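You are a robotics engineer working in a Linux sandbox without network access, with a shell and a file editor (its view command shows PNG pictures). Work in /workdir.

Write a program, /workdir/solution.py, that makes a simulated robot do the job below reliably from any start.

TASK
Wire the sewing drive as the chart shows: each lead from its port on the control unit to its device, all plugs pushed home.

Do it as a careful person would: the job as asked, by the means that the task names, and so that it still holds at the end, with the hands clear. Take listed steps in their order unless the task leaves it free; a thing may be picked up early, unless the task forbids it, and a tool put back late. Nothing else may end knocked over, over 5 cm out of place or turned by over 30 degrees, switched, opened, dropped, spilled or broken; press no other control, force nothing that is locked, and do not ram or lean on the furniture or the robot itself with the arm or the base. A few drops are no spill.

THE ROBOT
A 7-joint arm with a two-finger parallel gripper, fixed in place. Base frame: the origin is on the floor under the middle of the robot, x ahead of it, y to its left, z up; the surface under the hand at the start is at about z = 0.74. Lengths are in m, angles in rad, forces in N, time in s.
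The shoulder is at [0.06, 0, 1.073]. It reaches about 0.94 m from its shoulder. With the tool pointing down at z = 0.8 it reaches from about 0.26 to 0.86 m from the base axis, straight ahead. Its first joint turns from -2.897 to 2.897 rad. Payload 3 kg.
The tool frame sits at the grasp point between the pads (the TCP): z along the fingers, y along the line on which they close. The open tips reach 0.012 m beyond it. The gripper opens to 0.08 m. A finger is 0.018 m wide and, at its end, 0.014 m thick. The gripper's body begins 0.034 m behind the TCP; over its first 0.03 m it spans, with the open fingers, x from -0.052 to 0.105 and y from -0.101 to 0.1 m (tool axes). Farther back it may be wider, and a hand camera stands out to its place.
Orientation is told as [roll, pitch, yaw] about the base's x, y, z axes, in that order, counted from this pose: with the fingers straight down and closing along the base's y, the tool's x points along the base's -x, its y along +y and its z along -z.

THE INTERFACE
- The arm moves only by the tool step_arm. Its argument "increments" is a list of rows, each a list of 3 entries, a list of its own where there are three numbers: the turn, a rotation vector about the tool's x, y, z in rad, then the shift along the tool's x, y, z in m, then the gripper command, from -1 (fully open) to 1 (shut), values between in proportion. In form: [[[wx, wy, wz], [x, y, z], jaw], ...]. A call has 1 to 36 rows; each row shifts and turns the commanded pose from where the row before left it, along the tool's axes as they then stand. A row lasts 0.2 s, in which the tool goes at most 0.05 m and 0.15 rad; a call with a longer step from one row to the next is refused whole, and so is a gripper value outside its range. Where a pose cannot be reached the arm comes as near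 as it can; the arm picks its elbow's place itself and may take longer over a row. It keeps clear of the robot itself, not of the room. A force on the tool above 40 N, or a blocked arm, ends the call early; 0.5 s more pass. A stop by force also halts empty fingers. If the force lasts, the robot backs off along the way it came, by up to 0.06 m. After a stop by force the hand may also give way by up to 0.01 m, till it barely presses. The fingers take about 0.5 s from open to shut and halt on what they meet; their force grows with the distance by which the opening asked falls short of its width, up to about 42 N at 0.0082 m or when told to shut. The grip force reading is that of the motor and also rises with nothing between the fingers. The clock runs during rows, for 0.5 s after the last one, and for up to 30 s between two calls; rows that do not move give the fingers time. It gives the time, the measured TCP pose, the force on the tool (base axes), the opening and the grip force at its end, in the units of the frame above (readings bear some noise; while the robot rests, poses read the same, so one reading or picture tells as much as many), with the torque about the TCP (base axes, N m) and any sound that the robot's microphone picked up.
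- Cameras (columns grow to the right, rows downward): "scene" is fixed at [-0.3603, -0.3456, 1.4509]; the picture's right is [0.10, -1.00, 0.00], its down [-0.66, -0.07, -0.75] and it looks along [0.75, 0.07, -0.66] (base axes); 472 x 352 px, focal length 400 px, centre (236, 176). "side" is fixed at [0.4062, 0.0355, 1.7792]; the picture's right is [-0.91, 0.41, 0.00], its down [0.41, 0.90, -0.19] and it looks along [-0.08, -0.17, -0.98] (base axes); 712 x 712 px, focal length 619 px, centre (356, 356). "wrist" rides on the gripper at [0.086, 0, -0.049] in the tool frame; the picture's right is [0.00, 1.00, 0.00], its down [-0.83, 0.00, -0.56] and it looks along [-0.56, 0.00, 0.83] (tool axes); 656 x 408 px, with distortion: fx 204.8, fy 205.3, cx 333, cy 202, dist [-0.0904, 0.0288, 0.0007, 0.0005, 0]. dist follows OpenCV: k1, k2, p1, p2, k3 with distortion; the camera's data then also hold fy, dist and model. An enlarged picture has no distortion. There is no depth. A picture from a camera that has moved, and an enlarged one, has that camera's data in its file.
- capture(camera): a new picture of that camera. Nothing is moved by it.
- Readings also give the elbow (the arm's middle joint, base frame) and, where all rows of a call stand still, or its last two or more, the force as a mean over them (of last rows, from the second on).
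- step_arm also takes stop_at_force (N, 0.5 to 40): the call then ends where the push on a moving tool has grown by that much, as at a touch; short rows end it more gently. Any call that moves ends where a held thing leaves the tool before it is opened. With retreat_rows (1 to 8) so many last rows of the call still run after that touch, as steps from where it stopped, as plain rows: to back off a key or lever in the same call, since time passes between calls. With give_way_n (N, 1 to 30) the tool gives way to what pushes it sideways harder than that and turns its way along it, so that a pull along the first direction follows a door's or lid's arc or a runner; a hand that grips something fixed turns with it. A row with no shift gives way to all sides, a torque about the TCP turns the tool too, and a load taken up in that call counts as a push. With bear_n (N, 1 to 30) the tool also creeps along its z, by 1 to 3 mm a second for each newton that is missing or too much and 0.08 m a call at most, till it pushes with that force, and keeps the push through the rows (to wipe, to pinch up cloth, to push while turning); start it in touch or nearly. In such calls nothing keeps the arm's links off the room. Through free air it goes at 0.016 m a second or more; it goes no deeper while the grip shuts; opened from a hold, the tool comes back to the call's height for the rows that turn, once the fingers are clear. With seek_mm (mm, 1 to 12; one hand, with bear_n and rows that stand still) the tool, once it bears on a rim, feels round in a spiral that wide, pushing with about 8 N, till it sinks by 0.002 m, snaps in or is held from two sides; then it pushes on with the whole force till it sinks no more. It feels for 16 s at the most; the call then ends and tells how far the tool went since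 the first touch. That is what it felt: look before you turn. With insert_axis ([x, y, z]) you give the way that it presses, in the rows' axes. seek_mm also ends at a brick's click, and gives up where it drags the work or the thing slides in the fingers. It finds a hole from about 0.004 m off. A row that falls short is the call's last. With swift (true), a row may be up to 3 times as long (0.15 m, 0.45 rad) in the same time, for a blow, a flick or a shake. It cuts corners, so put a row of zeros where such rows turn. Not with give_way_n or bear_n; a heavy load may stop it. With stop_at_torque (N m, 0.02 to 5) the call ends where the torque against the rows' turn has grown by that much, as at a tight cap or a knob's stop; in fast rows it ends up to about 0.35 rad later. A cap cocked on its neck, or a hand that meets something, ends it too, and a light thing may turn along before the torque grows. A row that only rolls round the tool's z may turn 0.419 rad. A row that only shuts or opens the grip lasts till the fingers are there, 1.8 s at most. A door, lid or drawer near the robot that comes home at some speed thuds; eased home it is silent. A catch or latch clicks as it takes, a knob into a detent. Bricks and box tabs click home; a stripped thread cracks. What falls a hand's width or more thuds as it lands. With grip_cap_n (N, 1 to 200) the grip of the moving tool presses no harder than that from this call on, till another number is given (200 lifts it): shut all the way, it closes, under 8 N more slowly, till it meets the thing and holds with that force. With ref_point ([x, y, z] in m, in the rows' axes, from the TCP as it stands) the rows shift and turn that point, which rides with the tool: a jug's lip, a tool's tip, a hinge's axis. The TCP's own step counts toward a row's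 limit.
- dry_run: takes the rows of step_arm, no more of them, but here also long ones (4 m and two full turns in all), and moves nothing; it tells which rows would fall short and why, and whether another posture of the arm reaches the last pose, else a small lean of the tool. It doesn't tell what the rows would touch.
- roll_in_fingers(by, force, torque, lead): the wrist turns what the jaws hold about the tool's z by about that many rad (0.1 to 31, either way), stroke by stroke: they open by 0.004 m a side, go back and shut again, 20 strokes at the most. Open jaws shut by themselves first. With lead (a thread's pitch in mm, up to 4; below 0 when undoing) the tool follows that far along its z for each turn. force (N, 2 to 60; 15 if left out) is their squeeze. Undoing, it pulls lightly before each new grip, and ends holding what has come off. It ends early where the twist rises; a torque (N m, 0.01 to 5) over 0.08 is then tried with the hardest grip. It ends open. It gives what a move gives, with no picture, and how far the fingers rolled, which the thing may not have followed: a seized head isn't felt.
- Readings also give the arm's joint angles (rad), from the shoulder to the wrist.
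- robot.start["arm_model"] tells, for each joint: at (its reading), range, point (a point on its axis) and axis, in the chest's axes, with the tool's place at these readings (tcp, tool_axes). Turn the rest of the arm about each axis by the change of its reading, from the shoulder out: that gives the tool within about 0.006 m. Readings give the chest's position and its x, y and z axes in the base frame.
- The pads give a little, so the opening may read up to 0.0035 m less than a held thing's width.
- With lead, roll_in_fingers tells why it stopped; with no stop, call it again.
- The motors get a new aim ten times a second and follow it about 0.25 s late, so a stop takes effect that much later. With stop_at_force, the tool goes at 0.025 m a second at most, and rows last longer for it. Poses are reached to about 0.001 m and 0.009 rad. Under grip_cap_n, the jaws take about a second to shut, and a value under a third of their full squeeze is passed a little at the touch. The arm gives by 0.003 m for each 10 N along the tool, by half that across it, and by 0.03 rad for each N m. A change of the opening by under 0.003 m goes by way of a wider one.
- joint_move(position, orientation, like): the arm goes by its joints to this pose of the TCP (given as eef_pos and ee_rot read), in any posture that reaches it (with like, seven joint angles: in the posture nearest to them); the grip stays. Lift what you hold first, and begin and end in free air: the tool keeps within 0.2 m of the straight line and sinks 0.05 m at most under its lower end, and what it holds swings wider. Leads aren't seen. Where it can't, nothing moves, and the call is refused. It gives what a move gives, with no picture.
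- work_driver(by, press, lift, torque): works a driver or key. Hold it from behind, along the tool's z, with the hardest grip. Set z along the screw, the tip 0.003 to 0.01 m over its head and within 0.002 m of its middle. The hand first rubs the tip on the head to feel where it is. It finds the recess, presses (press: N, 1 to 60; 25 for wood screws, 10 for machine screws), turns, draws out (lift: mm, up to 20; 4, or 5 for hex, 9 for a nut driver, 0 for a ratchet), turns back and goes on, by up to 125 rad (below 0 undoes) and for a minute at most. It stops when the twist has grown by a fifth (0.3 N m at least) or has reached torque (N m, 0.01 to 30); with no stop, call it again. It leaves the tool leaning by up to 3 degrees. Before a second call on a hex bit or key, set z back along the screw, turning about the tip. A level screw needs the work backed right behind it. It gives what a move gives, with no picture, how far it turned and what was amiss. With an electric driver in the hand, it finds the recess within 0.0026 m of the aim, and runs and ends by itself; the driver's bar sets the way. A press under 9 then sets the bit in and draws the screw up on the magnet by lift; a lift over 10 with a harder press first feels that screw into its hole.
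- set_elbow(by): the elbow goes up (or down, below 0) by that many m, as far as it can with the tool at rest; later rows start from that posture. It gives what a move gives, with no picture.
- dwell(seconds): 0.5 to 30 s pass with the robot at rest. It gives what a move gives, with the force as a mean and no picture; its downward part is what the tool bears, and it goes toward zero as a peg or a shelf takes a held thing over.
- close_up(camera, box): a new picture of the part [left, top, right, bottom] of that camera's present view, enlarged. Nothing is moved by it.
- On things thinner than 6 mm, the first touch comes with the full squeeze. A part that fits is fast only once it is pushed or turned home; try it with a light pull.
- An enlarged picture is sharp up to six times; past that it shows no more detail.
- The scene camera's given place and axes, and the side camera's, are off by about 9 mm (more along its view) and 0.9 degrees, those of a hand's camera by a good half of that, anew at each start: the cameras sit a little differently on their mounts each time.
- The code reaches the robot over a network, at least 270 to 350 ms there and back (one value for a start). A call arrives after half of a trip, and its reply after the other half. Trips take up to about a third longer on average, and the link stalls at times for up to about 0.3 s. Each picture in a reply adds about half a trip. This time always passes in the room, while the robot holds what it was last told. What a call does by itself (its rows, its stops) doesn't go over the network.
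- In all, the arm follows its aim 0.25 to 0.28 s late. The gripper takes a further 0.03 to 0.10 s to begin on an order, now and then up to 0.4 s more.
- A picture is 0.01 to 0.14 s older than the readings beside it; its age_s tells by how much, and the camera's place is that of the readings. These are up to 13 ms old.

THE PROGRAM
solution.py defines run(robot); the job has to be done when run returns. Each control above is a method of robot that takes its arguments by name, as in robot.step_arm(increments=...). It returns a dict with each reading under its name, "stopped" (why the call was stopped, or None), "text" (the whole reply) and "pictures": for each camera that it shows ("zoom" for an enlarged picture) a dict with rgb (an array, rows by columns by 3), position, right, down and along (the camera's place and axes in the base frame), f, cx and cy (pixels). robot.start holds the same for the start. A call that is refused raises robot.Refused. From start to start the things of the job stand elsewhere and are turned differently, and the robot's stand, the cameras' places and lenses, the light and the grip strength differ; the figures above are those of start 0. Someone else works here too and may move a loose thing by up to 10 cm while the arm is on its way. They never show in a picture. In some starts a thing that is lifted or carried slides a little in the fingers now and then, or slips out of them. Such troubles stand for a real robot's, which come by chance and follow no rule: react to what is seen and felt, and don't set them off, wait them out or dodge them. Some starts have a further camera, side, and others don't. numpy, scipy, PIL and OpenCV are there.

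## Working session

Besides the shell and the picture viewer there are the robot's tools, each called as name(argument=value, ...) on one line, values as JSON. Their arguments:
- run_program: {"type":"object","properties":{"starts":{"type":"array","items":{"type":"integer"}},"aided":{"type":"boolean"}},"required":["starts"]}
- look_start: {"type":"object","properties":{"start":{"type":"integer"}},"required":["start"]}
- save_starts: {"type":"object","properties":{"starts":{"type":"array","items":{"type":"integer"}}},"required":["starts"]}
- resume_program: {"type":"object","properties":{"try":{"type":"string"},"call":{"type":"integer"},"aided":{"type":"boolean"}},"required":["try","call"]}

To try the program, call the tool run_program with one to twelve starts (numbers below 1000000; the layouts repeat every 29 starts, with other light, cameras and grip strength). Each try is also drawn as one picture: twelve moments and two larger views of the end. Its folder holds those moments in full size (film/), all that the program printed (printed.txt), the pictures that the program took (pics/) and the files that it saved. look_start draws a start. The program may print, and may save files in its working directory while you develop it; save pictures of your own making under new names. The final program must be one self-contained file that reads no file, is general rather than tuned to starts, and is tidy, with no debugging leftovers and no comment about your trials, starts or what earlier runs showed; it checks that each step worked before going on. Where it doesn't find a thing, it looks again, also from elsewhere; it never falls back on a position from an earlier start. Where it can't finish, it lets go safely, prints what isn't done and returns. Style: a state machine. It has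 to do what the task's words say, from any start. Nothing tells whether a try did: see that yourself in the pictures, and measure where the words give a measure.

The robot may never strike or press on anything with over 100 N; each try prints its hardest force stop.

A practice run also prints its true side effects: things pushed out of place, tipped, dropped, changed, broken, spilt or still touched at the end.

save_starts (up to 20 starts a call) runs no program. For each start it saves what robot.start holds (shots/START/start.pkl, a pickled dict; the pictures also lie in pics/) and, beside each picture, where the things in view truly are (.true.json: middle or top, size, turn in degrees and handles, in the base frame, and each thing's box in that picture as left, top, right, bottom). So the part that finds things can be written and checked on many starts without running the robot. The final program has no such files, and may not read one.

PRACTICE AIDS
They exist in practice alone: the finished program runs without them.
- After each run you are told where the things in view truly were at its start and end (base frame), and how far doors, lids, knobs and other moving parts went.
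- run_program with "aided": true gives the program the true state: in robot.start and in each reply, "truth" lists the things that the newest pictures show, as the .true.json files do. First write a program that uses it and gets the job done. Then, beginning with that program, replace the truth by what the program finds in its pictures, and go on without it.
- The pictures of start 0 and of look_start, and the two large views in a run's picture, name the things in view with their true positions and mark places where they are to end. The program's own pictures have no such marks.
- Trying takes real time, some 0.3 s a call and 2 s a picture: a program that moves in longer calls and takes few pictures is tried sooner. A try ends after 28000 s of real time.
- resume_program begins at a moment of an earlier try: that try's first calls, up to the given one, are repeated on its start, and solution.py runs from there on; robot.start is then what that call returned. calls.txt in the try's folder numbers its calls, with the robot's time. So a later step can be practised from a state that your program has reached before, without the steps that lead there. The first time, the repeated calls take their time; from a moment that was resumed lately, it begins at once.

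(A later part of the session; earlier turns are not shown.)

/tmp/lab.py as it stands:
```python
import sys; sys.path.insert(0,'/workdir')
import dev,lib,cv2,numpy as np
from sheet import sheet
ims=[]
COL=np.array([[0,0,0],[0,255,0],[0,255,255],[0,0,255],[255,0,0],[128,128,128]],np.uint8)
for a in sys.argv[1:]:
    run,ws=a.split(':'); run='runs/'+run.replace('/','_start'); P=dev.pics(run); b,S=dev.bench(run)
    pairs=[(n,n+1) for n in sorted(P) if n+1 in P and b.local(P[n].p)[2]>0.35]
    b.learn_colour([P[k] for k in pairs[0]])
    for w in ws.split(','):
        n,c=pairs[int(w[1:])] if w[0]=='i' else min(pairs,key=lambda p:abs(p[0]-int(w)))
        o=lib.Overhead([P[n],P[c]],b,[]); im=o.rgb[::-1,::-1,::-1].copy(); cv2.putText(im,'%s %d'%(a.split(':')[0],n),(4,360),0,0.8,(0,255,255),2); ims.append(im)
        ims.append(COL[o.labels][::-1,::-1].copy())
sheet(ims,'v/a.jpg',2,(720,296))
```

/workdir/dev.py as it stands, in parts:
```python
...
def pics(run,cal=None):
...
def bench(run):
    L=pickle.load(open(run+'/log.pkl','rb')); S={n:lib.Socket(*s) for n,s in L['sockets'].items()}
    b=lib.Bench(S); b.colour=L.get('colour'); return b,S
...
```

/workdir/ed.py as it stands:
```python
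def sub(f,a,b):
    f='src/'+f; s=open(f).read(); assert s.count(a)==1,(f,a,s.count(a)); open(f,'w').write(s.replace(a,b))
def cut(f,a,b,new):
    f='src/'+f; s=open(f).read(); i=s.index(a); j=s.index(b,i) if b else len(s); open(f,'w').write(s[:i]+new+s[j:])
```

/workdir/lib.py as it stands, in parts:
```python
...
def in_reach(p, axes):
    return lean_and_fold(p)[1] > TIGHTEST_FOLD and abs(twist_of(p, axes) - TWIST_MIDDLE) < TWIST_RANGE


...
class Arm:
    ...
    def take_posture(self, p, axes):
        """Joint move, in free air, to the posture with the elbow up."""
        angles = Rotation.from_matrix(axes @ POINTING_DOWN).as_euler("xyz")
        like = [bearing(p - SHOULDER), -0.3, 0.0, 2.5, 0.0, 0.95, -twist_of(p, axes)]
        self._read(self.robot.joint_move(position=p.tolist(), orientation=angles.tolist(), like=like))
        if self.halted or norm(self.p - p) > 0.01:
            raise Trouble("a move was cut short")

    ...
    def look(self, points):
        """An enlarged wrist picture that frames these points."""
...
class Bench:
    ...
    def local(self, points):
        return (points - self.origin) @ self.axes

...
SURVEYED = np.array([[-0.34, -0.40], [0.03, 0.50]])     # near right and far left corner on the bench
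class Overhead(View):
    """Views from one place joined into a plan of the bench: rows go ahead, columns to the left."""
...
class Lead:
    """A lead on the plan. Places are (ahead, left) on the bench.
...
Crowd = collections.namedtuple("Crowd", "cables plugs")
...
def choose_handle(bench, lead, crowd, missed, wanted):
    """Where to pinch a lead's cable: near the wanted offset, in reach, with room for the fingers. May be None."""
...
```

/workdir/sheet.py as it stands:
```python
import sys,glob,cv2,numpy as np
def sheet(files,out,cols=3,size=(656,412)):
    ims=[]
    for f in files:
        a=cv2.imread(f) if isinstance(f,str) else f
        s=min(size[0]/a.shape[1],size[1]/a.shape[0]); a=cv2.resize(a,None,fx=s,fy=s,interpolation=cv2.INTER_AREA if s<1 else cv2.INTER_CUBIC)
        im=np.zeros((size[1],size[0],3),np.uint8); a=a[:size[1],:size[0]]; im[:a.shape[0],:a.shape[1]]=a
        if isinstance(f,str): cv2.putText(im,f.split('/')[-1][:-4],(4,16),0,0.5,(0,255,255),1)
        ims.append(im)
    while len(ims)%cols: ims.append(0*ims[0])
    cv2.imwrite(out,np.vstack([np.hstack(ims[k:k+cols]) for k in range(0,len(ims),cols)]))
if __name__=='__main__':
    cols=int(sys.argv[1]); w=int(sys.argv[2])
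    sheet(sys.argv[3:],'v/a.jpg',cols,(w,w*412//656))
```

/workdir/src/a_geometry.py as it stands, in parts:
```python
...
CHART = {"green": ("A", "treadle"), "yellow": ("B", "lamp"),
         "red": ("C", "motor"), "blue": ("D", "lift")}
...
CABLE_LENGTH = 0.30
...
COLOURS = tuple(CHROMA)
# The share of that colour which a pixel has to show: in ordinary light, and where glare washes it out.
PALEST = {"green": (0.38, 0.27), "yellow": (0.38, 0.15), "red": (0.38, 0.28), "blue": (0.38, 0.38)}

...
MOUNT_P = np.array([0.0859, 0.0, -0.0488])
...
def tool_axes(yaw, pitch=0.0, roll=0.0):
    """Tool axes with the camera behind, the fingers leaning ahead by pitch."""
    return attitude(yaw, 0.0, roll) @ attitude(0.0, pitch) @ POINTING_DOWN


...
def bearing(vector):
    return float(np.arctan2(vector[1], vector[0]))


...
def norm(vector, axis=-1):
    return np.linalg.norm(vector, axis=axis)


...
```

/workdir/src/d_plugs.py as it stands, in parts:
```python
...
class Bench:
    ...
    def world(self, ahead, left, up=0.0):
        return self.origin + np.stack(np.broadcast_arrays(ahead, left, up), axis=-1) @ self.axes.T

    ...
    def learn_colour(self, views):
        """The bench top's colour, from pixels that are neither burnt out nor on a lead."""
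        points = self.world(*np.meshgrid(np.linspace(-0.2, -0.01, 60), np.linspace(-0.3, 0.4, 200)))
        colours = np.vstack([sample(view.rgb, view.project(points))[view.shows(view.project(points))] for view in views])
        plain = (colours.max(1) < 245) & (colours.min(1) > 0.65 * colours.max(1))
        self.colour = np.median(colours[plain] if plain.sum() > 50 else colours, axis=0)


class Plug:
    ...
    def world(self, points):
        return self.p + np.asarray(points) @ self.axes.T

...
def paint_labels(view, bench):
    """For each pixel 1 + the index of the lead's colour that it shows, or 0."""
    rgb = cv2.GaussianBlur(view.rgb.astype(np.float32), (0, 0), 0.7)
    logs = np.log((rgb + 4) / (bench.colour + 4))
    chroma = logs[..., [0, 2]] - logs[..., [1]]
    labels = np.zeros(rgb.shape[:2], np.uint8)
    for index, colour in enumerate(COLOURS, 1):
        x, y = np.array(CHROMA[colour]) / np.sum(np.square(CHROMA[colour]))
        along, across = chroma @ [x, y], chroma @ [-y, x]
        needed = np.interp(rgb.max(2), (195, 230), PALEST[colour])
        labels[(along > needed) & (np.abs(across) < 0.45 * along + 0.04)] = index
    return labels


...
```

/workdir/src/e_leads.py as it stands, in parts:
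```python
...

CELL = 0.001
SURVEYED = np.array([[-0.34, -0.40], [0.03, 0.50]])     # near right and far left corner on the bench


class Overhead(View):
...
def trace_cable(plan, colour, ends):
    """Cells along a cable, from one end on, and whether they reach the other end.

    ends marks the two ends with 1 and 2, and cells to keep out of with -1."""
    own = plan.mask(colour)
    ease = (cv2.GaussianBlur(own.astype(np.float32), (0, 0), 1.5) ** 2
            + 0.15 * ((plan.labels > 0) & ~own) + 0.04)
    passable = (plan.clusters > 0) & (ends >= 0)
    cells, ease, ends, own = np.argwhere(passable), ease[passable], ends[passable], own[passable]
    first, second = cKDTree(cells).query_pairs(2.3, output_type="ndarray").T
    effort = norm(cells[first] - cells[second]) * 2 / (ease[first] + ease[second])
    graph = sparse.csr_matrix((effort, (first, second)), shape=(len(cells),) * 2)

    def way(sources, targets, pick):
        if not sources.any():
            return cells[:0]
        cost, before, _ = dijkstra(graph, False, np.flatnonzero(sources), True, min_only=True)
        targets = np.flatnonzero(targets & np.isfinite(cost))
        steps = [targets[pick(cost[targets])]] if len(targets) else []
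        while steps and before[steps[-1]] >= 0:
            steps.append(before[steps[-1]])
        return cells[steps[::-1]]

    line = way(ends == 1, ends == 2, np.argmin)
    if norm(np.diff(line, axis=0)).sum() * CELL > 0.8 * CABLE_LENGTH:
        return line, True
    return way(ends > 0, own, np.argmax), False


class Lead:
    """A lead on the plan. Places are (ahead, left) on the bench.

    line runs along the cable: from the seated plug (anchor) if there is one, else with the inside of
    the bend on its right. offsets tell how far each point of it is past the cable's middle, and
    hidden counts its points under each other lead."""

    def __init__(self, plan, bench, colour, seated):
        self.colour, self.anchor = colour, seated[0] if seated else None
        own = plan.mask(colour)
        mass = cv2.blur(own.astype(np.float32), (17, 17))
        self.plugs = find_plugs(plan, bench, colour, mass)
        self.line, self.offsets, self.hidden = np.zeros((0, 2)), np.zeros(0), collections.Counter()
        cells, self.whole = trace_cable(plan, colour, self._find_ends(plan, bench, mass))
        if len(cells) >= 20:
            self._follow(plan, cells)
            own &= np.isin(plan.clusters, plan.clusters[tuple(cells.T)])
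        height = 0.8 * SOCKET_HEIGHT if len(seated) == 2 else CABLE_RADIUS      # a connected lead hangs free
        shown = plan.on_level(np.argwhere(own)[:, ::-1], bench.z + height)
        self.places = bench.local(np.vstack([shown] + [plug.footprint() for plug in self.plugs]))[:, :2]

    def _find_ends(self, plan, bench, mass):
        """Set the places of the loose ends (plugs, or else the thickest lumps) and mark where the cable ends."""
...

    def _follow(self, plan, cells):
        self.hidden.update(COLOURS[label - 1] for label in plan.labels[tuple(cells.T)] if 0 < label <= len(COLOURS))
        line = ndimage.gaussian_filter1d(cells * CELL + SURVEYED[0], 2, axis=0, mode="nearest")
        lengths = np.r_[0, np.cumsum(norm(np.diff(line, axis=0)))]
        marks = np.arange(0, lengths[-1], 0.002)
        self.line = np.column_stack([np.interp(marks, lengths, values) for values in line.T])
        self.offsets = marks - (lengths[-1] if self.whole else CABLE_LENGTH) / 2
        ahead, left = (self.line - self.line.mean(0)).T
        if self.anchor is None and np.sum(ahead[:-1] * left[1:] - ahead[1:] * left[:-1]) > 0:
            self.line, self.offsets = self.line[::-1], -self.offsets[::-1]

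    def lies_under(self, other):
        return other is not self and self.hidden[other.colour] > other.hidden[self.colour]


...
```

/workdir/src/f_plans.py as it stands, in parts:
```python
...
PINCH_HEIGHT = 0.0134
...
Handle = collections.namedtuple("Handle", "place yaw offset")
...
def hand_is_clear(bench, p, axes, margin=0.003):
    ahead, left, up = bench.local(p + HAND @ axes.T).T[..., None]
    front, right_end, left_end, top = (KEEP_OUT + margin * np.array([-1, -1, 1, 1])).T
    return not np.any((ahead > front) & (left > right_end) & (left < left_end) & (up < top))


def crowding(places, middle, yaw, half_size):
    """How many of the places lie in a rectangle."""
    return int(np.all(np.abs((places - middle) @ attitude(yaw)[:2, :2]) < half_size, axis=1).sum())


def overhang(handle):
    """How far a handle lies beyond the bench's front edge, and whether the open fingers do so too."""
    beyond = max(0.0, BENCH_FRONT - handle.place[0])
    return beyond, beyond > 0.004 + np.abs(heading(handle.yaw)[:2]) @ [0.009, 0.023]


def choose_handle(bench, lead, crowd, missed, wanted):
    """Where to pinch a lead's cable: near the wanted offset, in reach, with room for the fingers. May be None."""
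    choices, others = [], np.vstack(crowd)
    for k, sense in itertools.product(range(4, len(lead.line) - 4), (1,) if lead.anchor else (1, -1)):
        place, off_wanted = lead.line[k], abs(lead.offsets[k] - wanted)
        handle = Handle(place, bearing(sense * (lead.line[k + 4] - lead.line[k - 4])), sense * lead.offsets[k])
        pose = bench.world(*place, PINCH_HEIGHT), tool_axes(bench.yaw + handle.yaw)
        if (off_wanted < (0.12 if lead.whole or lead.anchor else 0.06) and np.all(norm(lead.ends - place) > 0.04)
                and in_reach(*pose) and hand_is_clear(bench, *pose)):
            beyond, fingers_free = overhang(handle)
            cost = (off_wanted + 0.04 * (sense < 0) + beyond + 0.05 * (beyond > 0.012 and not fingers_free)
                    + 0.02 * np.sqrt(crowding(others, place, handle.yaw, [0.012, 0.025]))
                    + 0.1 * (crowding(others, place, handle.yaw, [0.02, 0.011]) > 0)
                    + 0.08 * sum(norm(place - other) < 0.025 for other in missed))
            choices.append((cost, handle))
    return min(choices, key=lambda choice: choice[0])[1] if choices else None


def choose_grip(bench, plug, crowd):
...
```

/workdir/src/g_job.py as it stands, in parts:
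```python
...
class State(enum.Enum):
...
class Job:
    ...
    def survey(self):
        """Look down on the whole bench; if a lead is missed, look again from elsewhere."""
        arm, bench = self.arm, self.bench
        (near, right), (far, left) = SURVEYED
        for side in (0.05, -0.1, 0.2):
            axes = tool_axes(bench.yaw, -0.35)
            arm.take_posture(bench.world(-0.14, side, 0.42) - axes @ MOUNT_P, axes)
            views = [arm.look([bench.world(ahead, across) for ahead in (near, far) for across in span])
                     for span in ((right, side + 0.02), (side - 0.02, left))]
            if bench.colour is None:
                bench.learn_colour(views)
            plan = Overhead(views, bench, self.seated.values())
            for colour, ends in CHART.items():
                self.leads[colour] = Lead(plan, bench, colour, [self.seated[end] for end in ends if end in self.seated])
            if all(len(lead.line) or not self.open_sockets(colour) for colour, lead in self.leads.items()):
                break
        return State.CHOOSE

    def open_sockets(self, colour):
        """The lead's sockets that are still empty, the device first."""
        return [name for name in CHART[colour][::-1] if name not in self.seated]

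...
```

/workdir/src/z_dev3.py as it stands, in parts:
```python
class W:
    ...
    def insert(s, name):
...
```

```bash
cd /workdir; grep -h RESULT runs/023_*/log.txt | grep BAD; grep -l BAD runs/023_*/log.txt; for r in 64 65 49; do echo $r; grep -n 'lead red\|lead green\|carry \|take \|TROUBLE' runs/022_start$r/log.txt | awk '{$1="";print}' | uniq | cut -c1-150 | grep -v 'lead.*len 2[89][0-9]' | head -30; done
```

```text
RESULT old green 3 0.4 -0.0 204 BAD [(-209, 351, -133), (-78, 395, 32)] 102
RESULT old red 1 0.4 0.001 97 BAD [(-176, 443, 24), (-158, 329, -128)] 184
RESULT old green 2 0.4 -0.001 202 BAD [(-176, 432, 116), (-158, 379, 8)] 240
RESULT old green 5 0.4 0.001 296 BAD [(-175, 366, -119), (-81, 355, 20)] 184
runs/023_start4/log.txt
runs/023_start49/log.txt
runs/023_start6/log.txt
runs/023_start65/log.txt
64
 carry yellow [-0.215 0.4 0.025] handle [-0.189 0.347] 72 s -0.0
 carry green [-0.215 0.256 0.025] handle [-0.239 -0.136] 104 s 0.001
 carry yellow [-0.215 -0.105 0.025] handle [-0.216 0.399] 91 s -0.0
 carry red [-0.215 0.399 0.025] handle [-0.26 -0.299] 92 s -0.001
 carry blue [-0.215 -0.251 0.025] handle [-0.219 0.158] 56 s -0.001
 carry red [-0.215 0.081 0.025] handle [-0.216 0.401] 89 s 0.001
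 lead red [(-217, 31, -132), (-78, 40, 11)] bend [-188.0, 125.0] len 88 {}
 take red None [-217. 31. 8.]
 lead red [(-170, 397, 92), (-210, 228, -88)] bend [-124.0, 315.0] len 86 {}
 take red None [-210. 228. 8.]
 GRASP_PLUG the red plug is no longer where it was
 lead red [(-171, 397, 92), (-211, 228, -88)] bend [-125.0, 314.0] len 88 {}
 take red None [-171. 397. 8.]
 lead red [(-210, 27, -92), (-214, 42, 108)] bend 0 len 0 {}
 take yellow lamp [ -80. -144. 8.]
 lead red [(-210, 27, -92)] bend [-251.0, 92.0] len 86 {}
 take yellow B [-81. -71. 8.]
 lead red [(-210, 27, -92)] bend [-252.0, 90.0] len 84 {}
 take red None [-210. 27. 8.]
 lead red [] bend 0 len 0 {}
 take blue lift [ -85. -295. 8.]
 lead red [] bend 0 len 0 {}
 take blue D [ -84. -217. 8.]
 lead red [] bend 0 len 0 {}
 take green treadle [-75. 287. 8.]
 lead green [(-71, 223, 34)] bend [-172.0, 265.0] len 352 {}
 lead red [] bend 0 len 0 {}
 take green A [-71. 223. 8.]
 lead red [] bend 0 len 0 {}
 CHOOSE a lead is out of sight or out of reach
65
 carry green [-0.206 0.4 0.025] handle [-0.216 -0.044] 48 s 0.032
 lead green [(-93, 444, -5), (-218, 447, 100)] bend [-207.0, 345.0] len 78 {}
 carry yellow [-0.215 -0.11 0.025] handle [-0.261 0.182] 123 s -0.005
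 lead green [(-93, 444, -5), (-218, 447, 100)] bend [-203.0, 446.0] len 82 {}
 carry red [-0.215 0.255 0.025] handle [-0.247 -0.319] 105 s -0.0
 lead green [(-93, 444, -4), (-219, 447, 100)] bend [-203.0, 447.0] len 82 {}
 carry blue [-0.215 -0.25 0.025] handle [-0.225 0.068] 90 s 0.0
 lead green [(-94, 444, -5), (-219, 447, 100)] bend [-207.0, 345.0] len 78 {}
 carry red [-0.215 0.08 0.025] handle [-0.214 0.254] 89 s 0.0
 lead green [(-93, 444, -5), (-218, 447, 100)] bend [-208.0, 346.0] len 78 {}
 take red motor [-74. 111. 8.]
 lead green [(-94, 444, -5), (-219, 447, 100)] bend [-207.0, 345.0] len 78 {}
 lead red [(-70, 44, -7)] bend [-166.0, 152.0] len 354 {}
 take red C [-70. 44. 8.]
 lead green [(-94, 444, -5), (-219, 447, 100)] bend [-207.0, 345.0] len 78 {}
 take yellow lamp [ -86. -147. 8.]
 lead green [(-94, 444, -5), (-219, 447, 100)] bend [-203.0, 447.0] len 82 {}
 take yellow B [-72. -59. 8.]
 lead green [(-94, 444, -5), (-219, 447, 103)] bend [-206.0, 346.0] len 78 {}
 take blue lift [ -81. -284. 8.]
 lead green [(-94, 444, -5), (-219, 447, 100)] bend [-204.0, 445.0] len 84 {}
 take blue D [ -78. -220. 8.]
 lead green [(-93, 444, -5), (-219, 447, 100)] bend [-203.0, 447.0] len 82 {}
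 CHOOSE a lead is out of sight or out of reach
 lead green [(-93, 444, -5), (-219, 447, 100)] bend [-203.0, 446.0] len 82 {}
 CHOOSE a lead is out of sight or out of reach
 lead green [(-94, 444, -5), (-218, 447, 100)] bend [-207.0, 345.0] len 78 {}
 CHOOSE a lead is out of sight or out of reach
 lead green [(-94, 444, -4), (-219, 447, 100)] bend [-204.0, 445.0] len 84 {}
 CHOOSE a lead is out of sight or out of reach
49
 carry yellow [-0.215 0.4 0.025] handle [-0.194 0.275] 88 s 0.001
 carry green [-0.215 0.256 0.025] handle [-0.238 -0.008] 52 s 0.001
 carry yellow [-0.215 -0.105 0.025] handle [-0.216 0.396] 93 s -0.0
 carry red [-0.215 0.399 0.025] handle [-0.223 -0.22 ] 62 s -0.001
 carry blue [-0.215 -0.251 0.025] handle [-0.196 0.069] 102 s -0.001
 carry red [-0.215 0.079 0.025] handle [-0.216 0.401] 92 s -0.001
 lead red [(-78, 100, -18), (-228, 103, 143)] bend [-211.0, 109.0] len 116 {}
 take red None [-228. 103. 8.]
 GRASP_PLUG the red plug is no longer where it was
 lead red [(-77, 100, -17), (-228, 103, 142)] bend [-211.0, 109.0] len 116 {}
 take red None [-228. 103. 8.]
 lead red [(-157, -24, 74), (-158, -205, -111)] bend [-167.0, -183.0] len 134 {}
 carry red [-0.205 0.112 0.025] handle [-0.176 -0.169] 119 s 0.034
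 PINCH_CABLE the red lead is no longer where it was
 lead red [(-157, -24, 73), (-158, -205, -111)] bend [-167.0, -183.0] len 134 {}
 carry red [-0.166 0.135 0.025] handle [-0.181 -0.124] 80 s 0.08
 take red motor [-111. 97. 8.]
 lead red [(-90, 181, -32)] bend [-166.0, 215.0] len 204 {}
 take red C [-90. 181. 8.]
 take yellow lamp [ -79. -150. 8.]
 take yellow B [-84. -60. 8.]
 take blue lift [ -83. -276. 8.]
 take blue D [ -81. -205. 8.]
 take green treadle [-80. 285. 8.]
 lead green [(-72, 219, 37)] bend [-170.0, 266.0] len 358 {}
 take green A [-72. 219. 8.]
```

```bash
cd /workdir; cat > /tmp/loops.py <<'E'
import sys; sys.path.insert(0,'/workdir')
import dev,lib,cv2,numpy as np
from sheet import sheet
CASES=[('023_start4',205,'green'),('023_start49',98,'red'),('023_start6',203,'green'),('023_start65',297,'green'),('022_start64',138,'red'),('022_start65',40,'green'),('022_start49',138,'red'),('022_start64',155,'red'),('022_start49',160,'red')]
def cases():
    for run,w,c in CASES:
        run='runs/'+run; P=dev.pics(run); b,S=dev.bench(run)
        pairs=[(n,n+1) for n in sorted(P) if n+1 in P and b.local(P[n].p)[2]>0.35]
        p=min(pairs,key=lambda p:abs(p[0]-w-3)) if '022' in run else pairs[-1]
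        if '023' in run:
            c=[l for l in open(run+'/log.txt') if 'BAD' in l][0].split()[2]
        yield run,p[0],c,b,S,lib.Overhead([P[p[0]],P[p[1]]],b,[])
if __name__=='__main__':
    ims=[]
    for run,n,c,b,S,o in cases():
        L=lib.Lead(o,b,c,[]); im=cv2.resize(o.rgb[...,::-1],None,fx=2,fy=2,interpolation=cv2.INTER_CUBIC)
        px=lambda p:tuple((2*(np.array(p)-lib.SURVEYED[0])[::-1]/lib.CELL).astype(int).tolist())
        for p,s in zip(L.line,L.offsets): cv2.circle(im,px(p),1,(255,255,255) if abs(s)>0.003 else (255,0,255),-1)
        h=lib.choose_handle(b,L,lib.Crowd(np.zeros((0,2)),np.zeros((0,2))),[],0.0)
        if h: cv2.circle(im,px(h.place),8,(0,0,0),2)
        m=px(L.places.mean(0))[0]; m=int(np.clip(m,260,im.shape[1]-260)); im=im[100:680,m-260:m+260][::-1,::-1].copy()
        cv2.putText(im,'%s %d %d %s %s'%(run[5:],n,len(L.line)*2,L.whole,h and round(h.offset,3)),(4,20),0,0.6,(0,255,255),2); ims.append(im)
    sheet(ims,'v/a.jpg',3,(470,524))
E
python3 /tmp/loops.py
```

```text
(no output)
```

View /workdir/v/a.jpg

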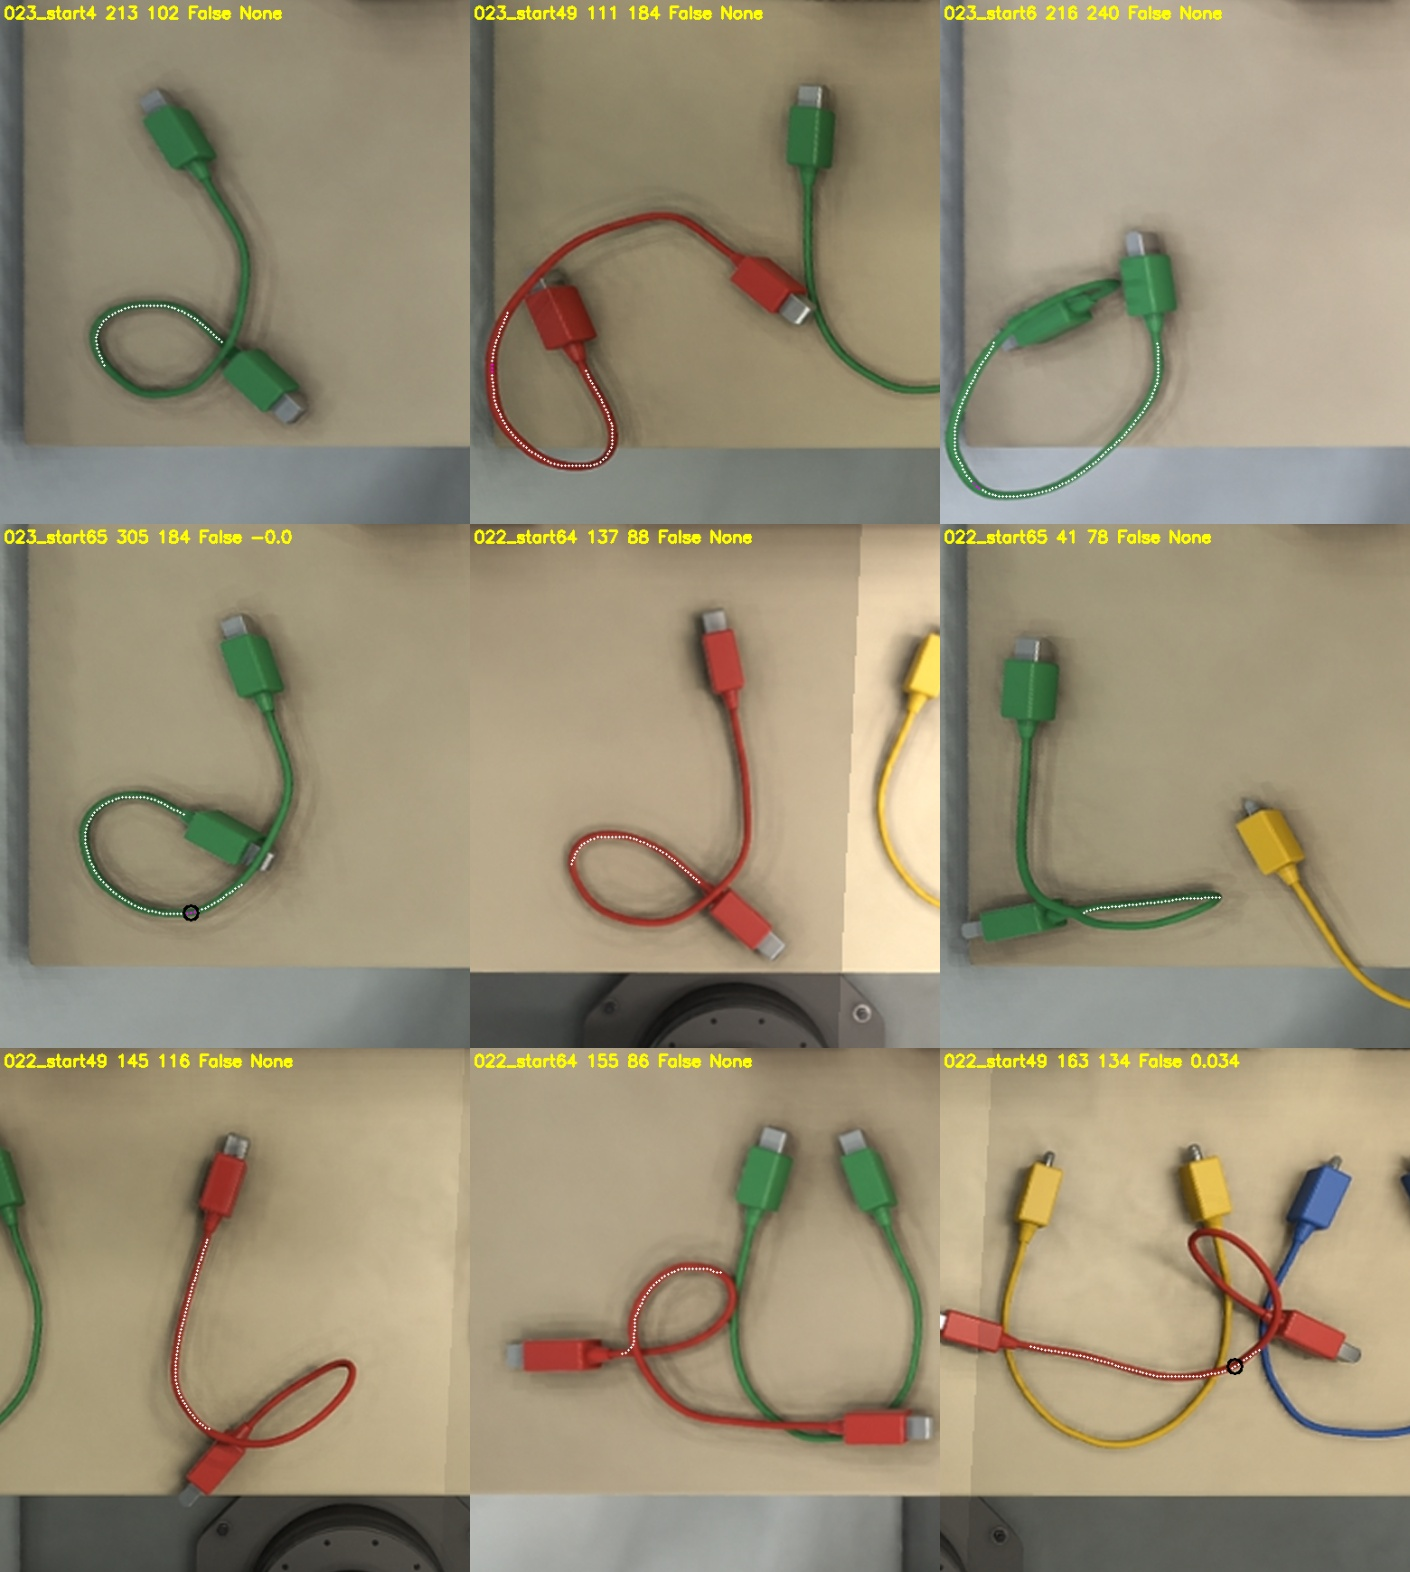

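```bash
cd /workdir; cat > /tmp/e10.py <<'E'
from ed import *
sub('e_leads.py','''CELL = 0.001
''','''CELL = 0.001
STRIDE = 0.002                                          # between the points of a cable's line
''')
sub('e_leads.py','''    """Cells along a cable, from one end on, and whether they reach the other end.

''','''    """Cells along a cable from its one end and from its other, and whether the first reach all the way.

''')
sub('e_leads.py','''        return line, True
    return way(ends > 0, own, np.argmax), False
''','''        return line, line[:0], True
    short, long = sorted((way(ends == end, own, np.argmax) for end in (1, 2)), key=len)
    joined = norm(short[:, None] - long).min(1, initial=np.inf) < 4
    return long, short[:np.argmax(np.r_[joined, True])], False


def line_through(cells):
    """Evenly spaced places on the bench along a chain of cells."""
    if len(cells) < 10:
        return np.zeros((0, 2))
    line = ndimage.gaussian_filter1d(cells * CELL + SURVEYED[0], 2, axis=0, mode="nearest")
    lengths = np.r_[0, np.cumsum(norm(np.diff(line, axis=0)))]
    return np.column_stack([np.interp(np.arange(0, lengths[-1], STRIDE), lengths, values) for values in line.T])
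''')
sub('e_leads.py','''    the bend on its right. offsets tell how far each point of it is past the cable's middle, and
    hidden counts its points under each other lead."""''','''    the bend on its right; it has a gap where the cable crosses itself. offsets tell how far each
    point of it is past the cable's middle, and hidden counts its points under each other lead."""''')
cut('e_leads.py','        self.line, self.offsets, self.hidden =','        height = 0.8','''        cells, far_cells, self.whole = trace_cable(plan, colour, self._find_ends(plan, bench, mass))
        self._follow(line_through(cells), line_through(far_cells))
        self.hidden = collections.Counter(COLOURS[label - 1] for label in plan.labels[tuple(cells.T)]
                                          if 0 < label <= len(COLOURS))
        if len(self.line):
            own &= np.isin(plan.clusters, plan.clusters[tuple(np.vstack([cells, far_cells]).T)])
''')
cut('e_leads.py','    def _follow(self','    def lies_under','''    def _follow(self, near, far):
        half = (STRIDE * len(near) if self.whole else CABLE_LENGTH) / 2
        self.line = np.vstack([near, far[::-1]])
        self.offsets = np.r_[STRIDE * np.arange(len(near)) - half, half - STRIDE * np.arange(len(far))[::-1]]
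        ahead, left = (self.line - self.line[:1]).T
        if self.anchor is None and np.sum(ahead[:-1] * left[1:] - ahead[1:] * left[:-1]) > 0:
            self.line, self.offsets = self.line[::-1], -self.offsets[::-1]

    def parts_seen(self):
        """How many of the lead's three parts, the cable and the plugs, are accounted for."""
        return (len(self.line) > 0) + min(2, len(self.plugs) + (self.anchor is not None))

''')
cut('f_plans.py','        place, off_wanted = lead.line[k]','            choices.append((cost, handle))','''        place, off_wanted = lead.line[k], abs(lead.offsets[k] - wanted)
        chord = lead.line[k + 4] - lead.line[k - 4]
        smooth = abs(lead.offsets[k + 4] - lead.offsets[k - 4] - norm(chord)) < 0.001
        handle = Handle(place, bearing(sense * chord), sense * lead.offsets[k])
        pose = bench.world(*place, PINCH_HEIGHT), tool_axes(bench.yaw + handle.yaw)
        if (smooth and abs(handle.offset) < 0.135 and np.all(norm(lead.ends - place) > 0.04)
                and off_wanted < 0.12 and in_reach(*pose) and hand_is_clear(bench, *pose)):
            beyond, fingers_free = overhang(handle)
            near = np.vstack([others, lead.places[np.abs((lead.places - place) @ [-chord[1], chord[0]]) > 0.008 * norm(chord)]])
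            cost = (off_wanted + 0.04 * (sense < 0) + beyond + 0.05 * (beyond > 0.012 and not fingers_free)
                    + 0.02 * np.sqrt(crowding(near, place, handle.yaw, [0.012, 0.025]))
                    + 0.1 * (crowding(others, place, handle.yaw, [0.02, 0.011]) > 0)
                    + 0.08 * sum(norm(place - other) < 0.025 for other in missed))
''')
cut('g_job.py','''        """Look down on the whole bench''','''    def open_sockets''','''        """Look down on the whole bench; if part of a lead is missed, look again from elsewhere."""
        arm, bench = self.arm, self.bench
        (near, right), (far, left) = SURVEYED
        sightings = collections.defaultdict(list)
        for side in (0.05, -0.1, 0.2):
            axes = tool_axes(bench.yaw, -0.35)
            arm.take_posture(bench.world(-0.14, side, 0.42) - axes @ MOUNT_P, axes)
            views = [arm.look([bench.world(ahead, across) for ahead in (near, far) for across in span])
                     for span in ((right, side + 0.02), (side - 0.02, left))]
            if bench.colour is None:
                bench.learn_colour(views)
            plan = Overhead(views, bench, self.seated.values())
            for colour, ends in CHART.items():
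                seated = [self.seated[end] for end in ends if end in self.seated]
                sightings[colour].append(Lead(plan, bench, colour, seated))
                self.leads[colour] = max(sightings[colour], key=Lead.parts_seen)
            if all(lead.parts_seen() == 3 or not self.open_sockets(colour) for colour, lead in self.leads.items()):
                break
        return State.CHOOSE

''')
sub('a_geometry.py','''PALEST = {"green": (0.38, 0.27), "yellow": (0.38, 0.15), "red": (0.38, 0.28), "blue": (0.38, 0.38)}''',
'''PALEST = {"green": (0.38, 0.27, 0.2), "yellow": (0.38, 0.15, 0.15), "red": (0.38, 0.28, 0.21), "blue": (0.38, 0.38, 0.36)}''')
sub('d_plugs.py','''        needed = np.interp(rgb.max(2), (195, 230), PALEST[colour])
        labels[(along > needed) & (np.abs(across) < 0.45 * along + 0.04)] = index''','''        needed, slack = (np.interp(rgb.max(2), (195, 230, 252), values) for values in (PALEST[colour], (0.04, 0.04, 0.14)))
        labels[(along > needed) & (np.abs(across) < 0.45 * along + slack)] = index''')
E
PYTHONPATH=. python3 /tmp/e10.py; sh mk.sh; python3 /tmp/lab.py 022/63:i0,i7 022/61:i0 020/6:i0; cp v/a.jpg v/b.jpg; python3 /tmp/loops.py
```

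```text
(no output)
```

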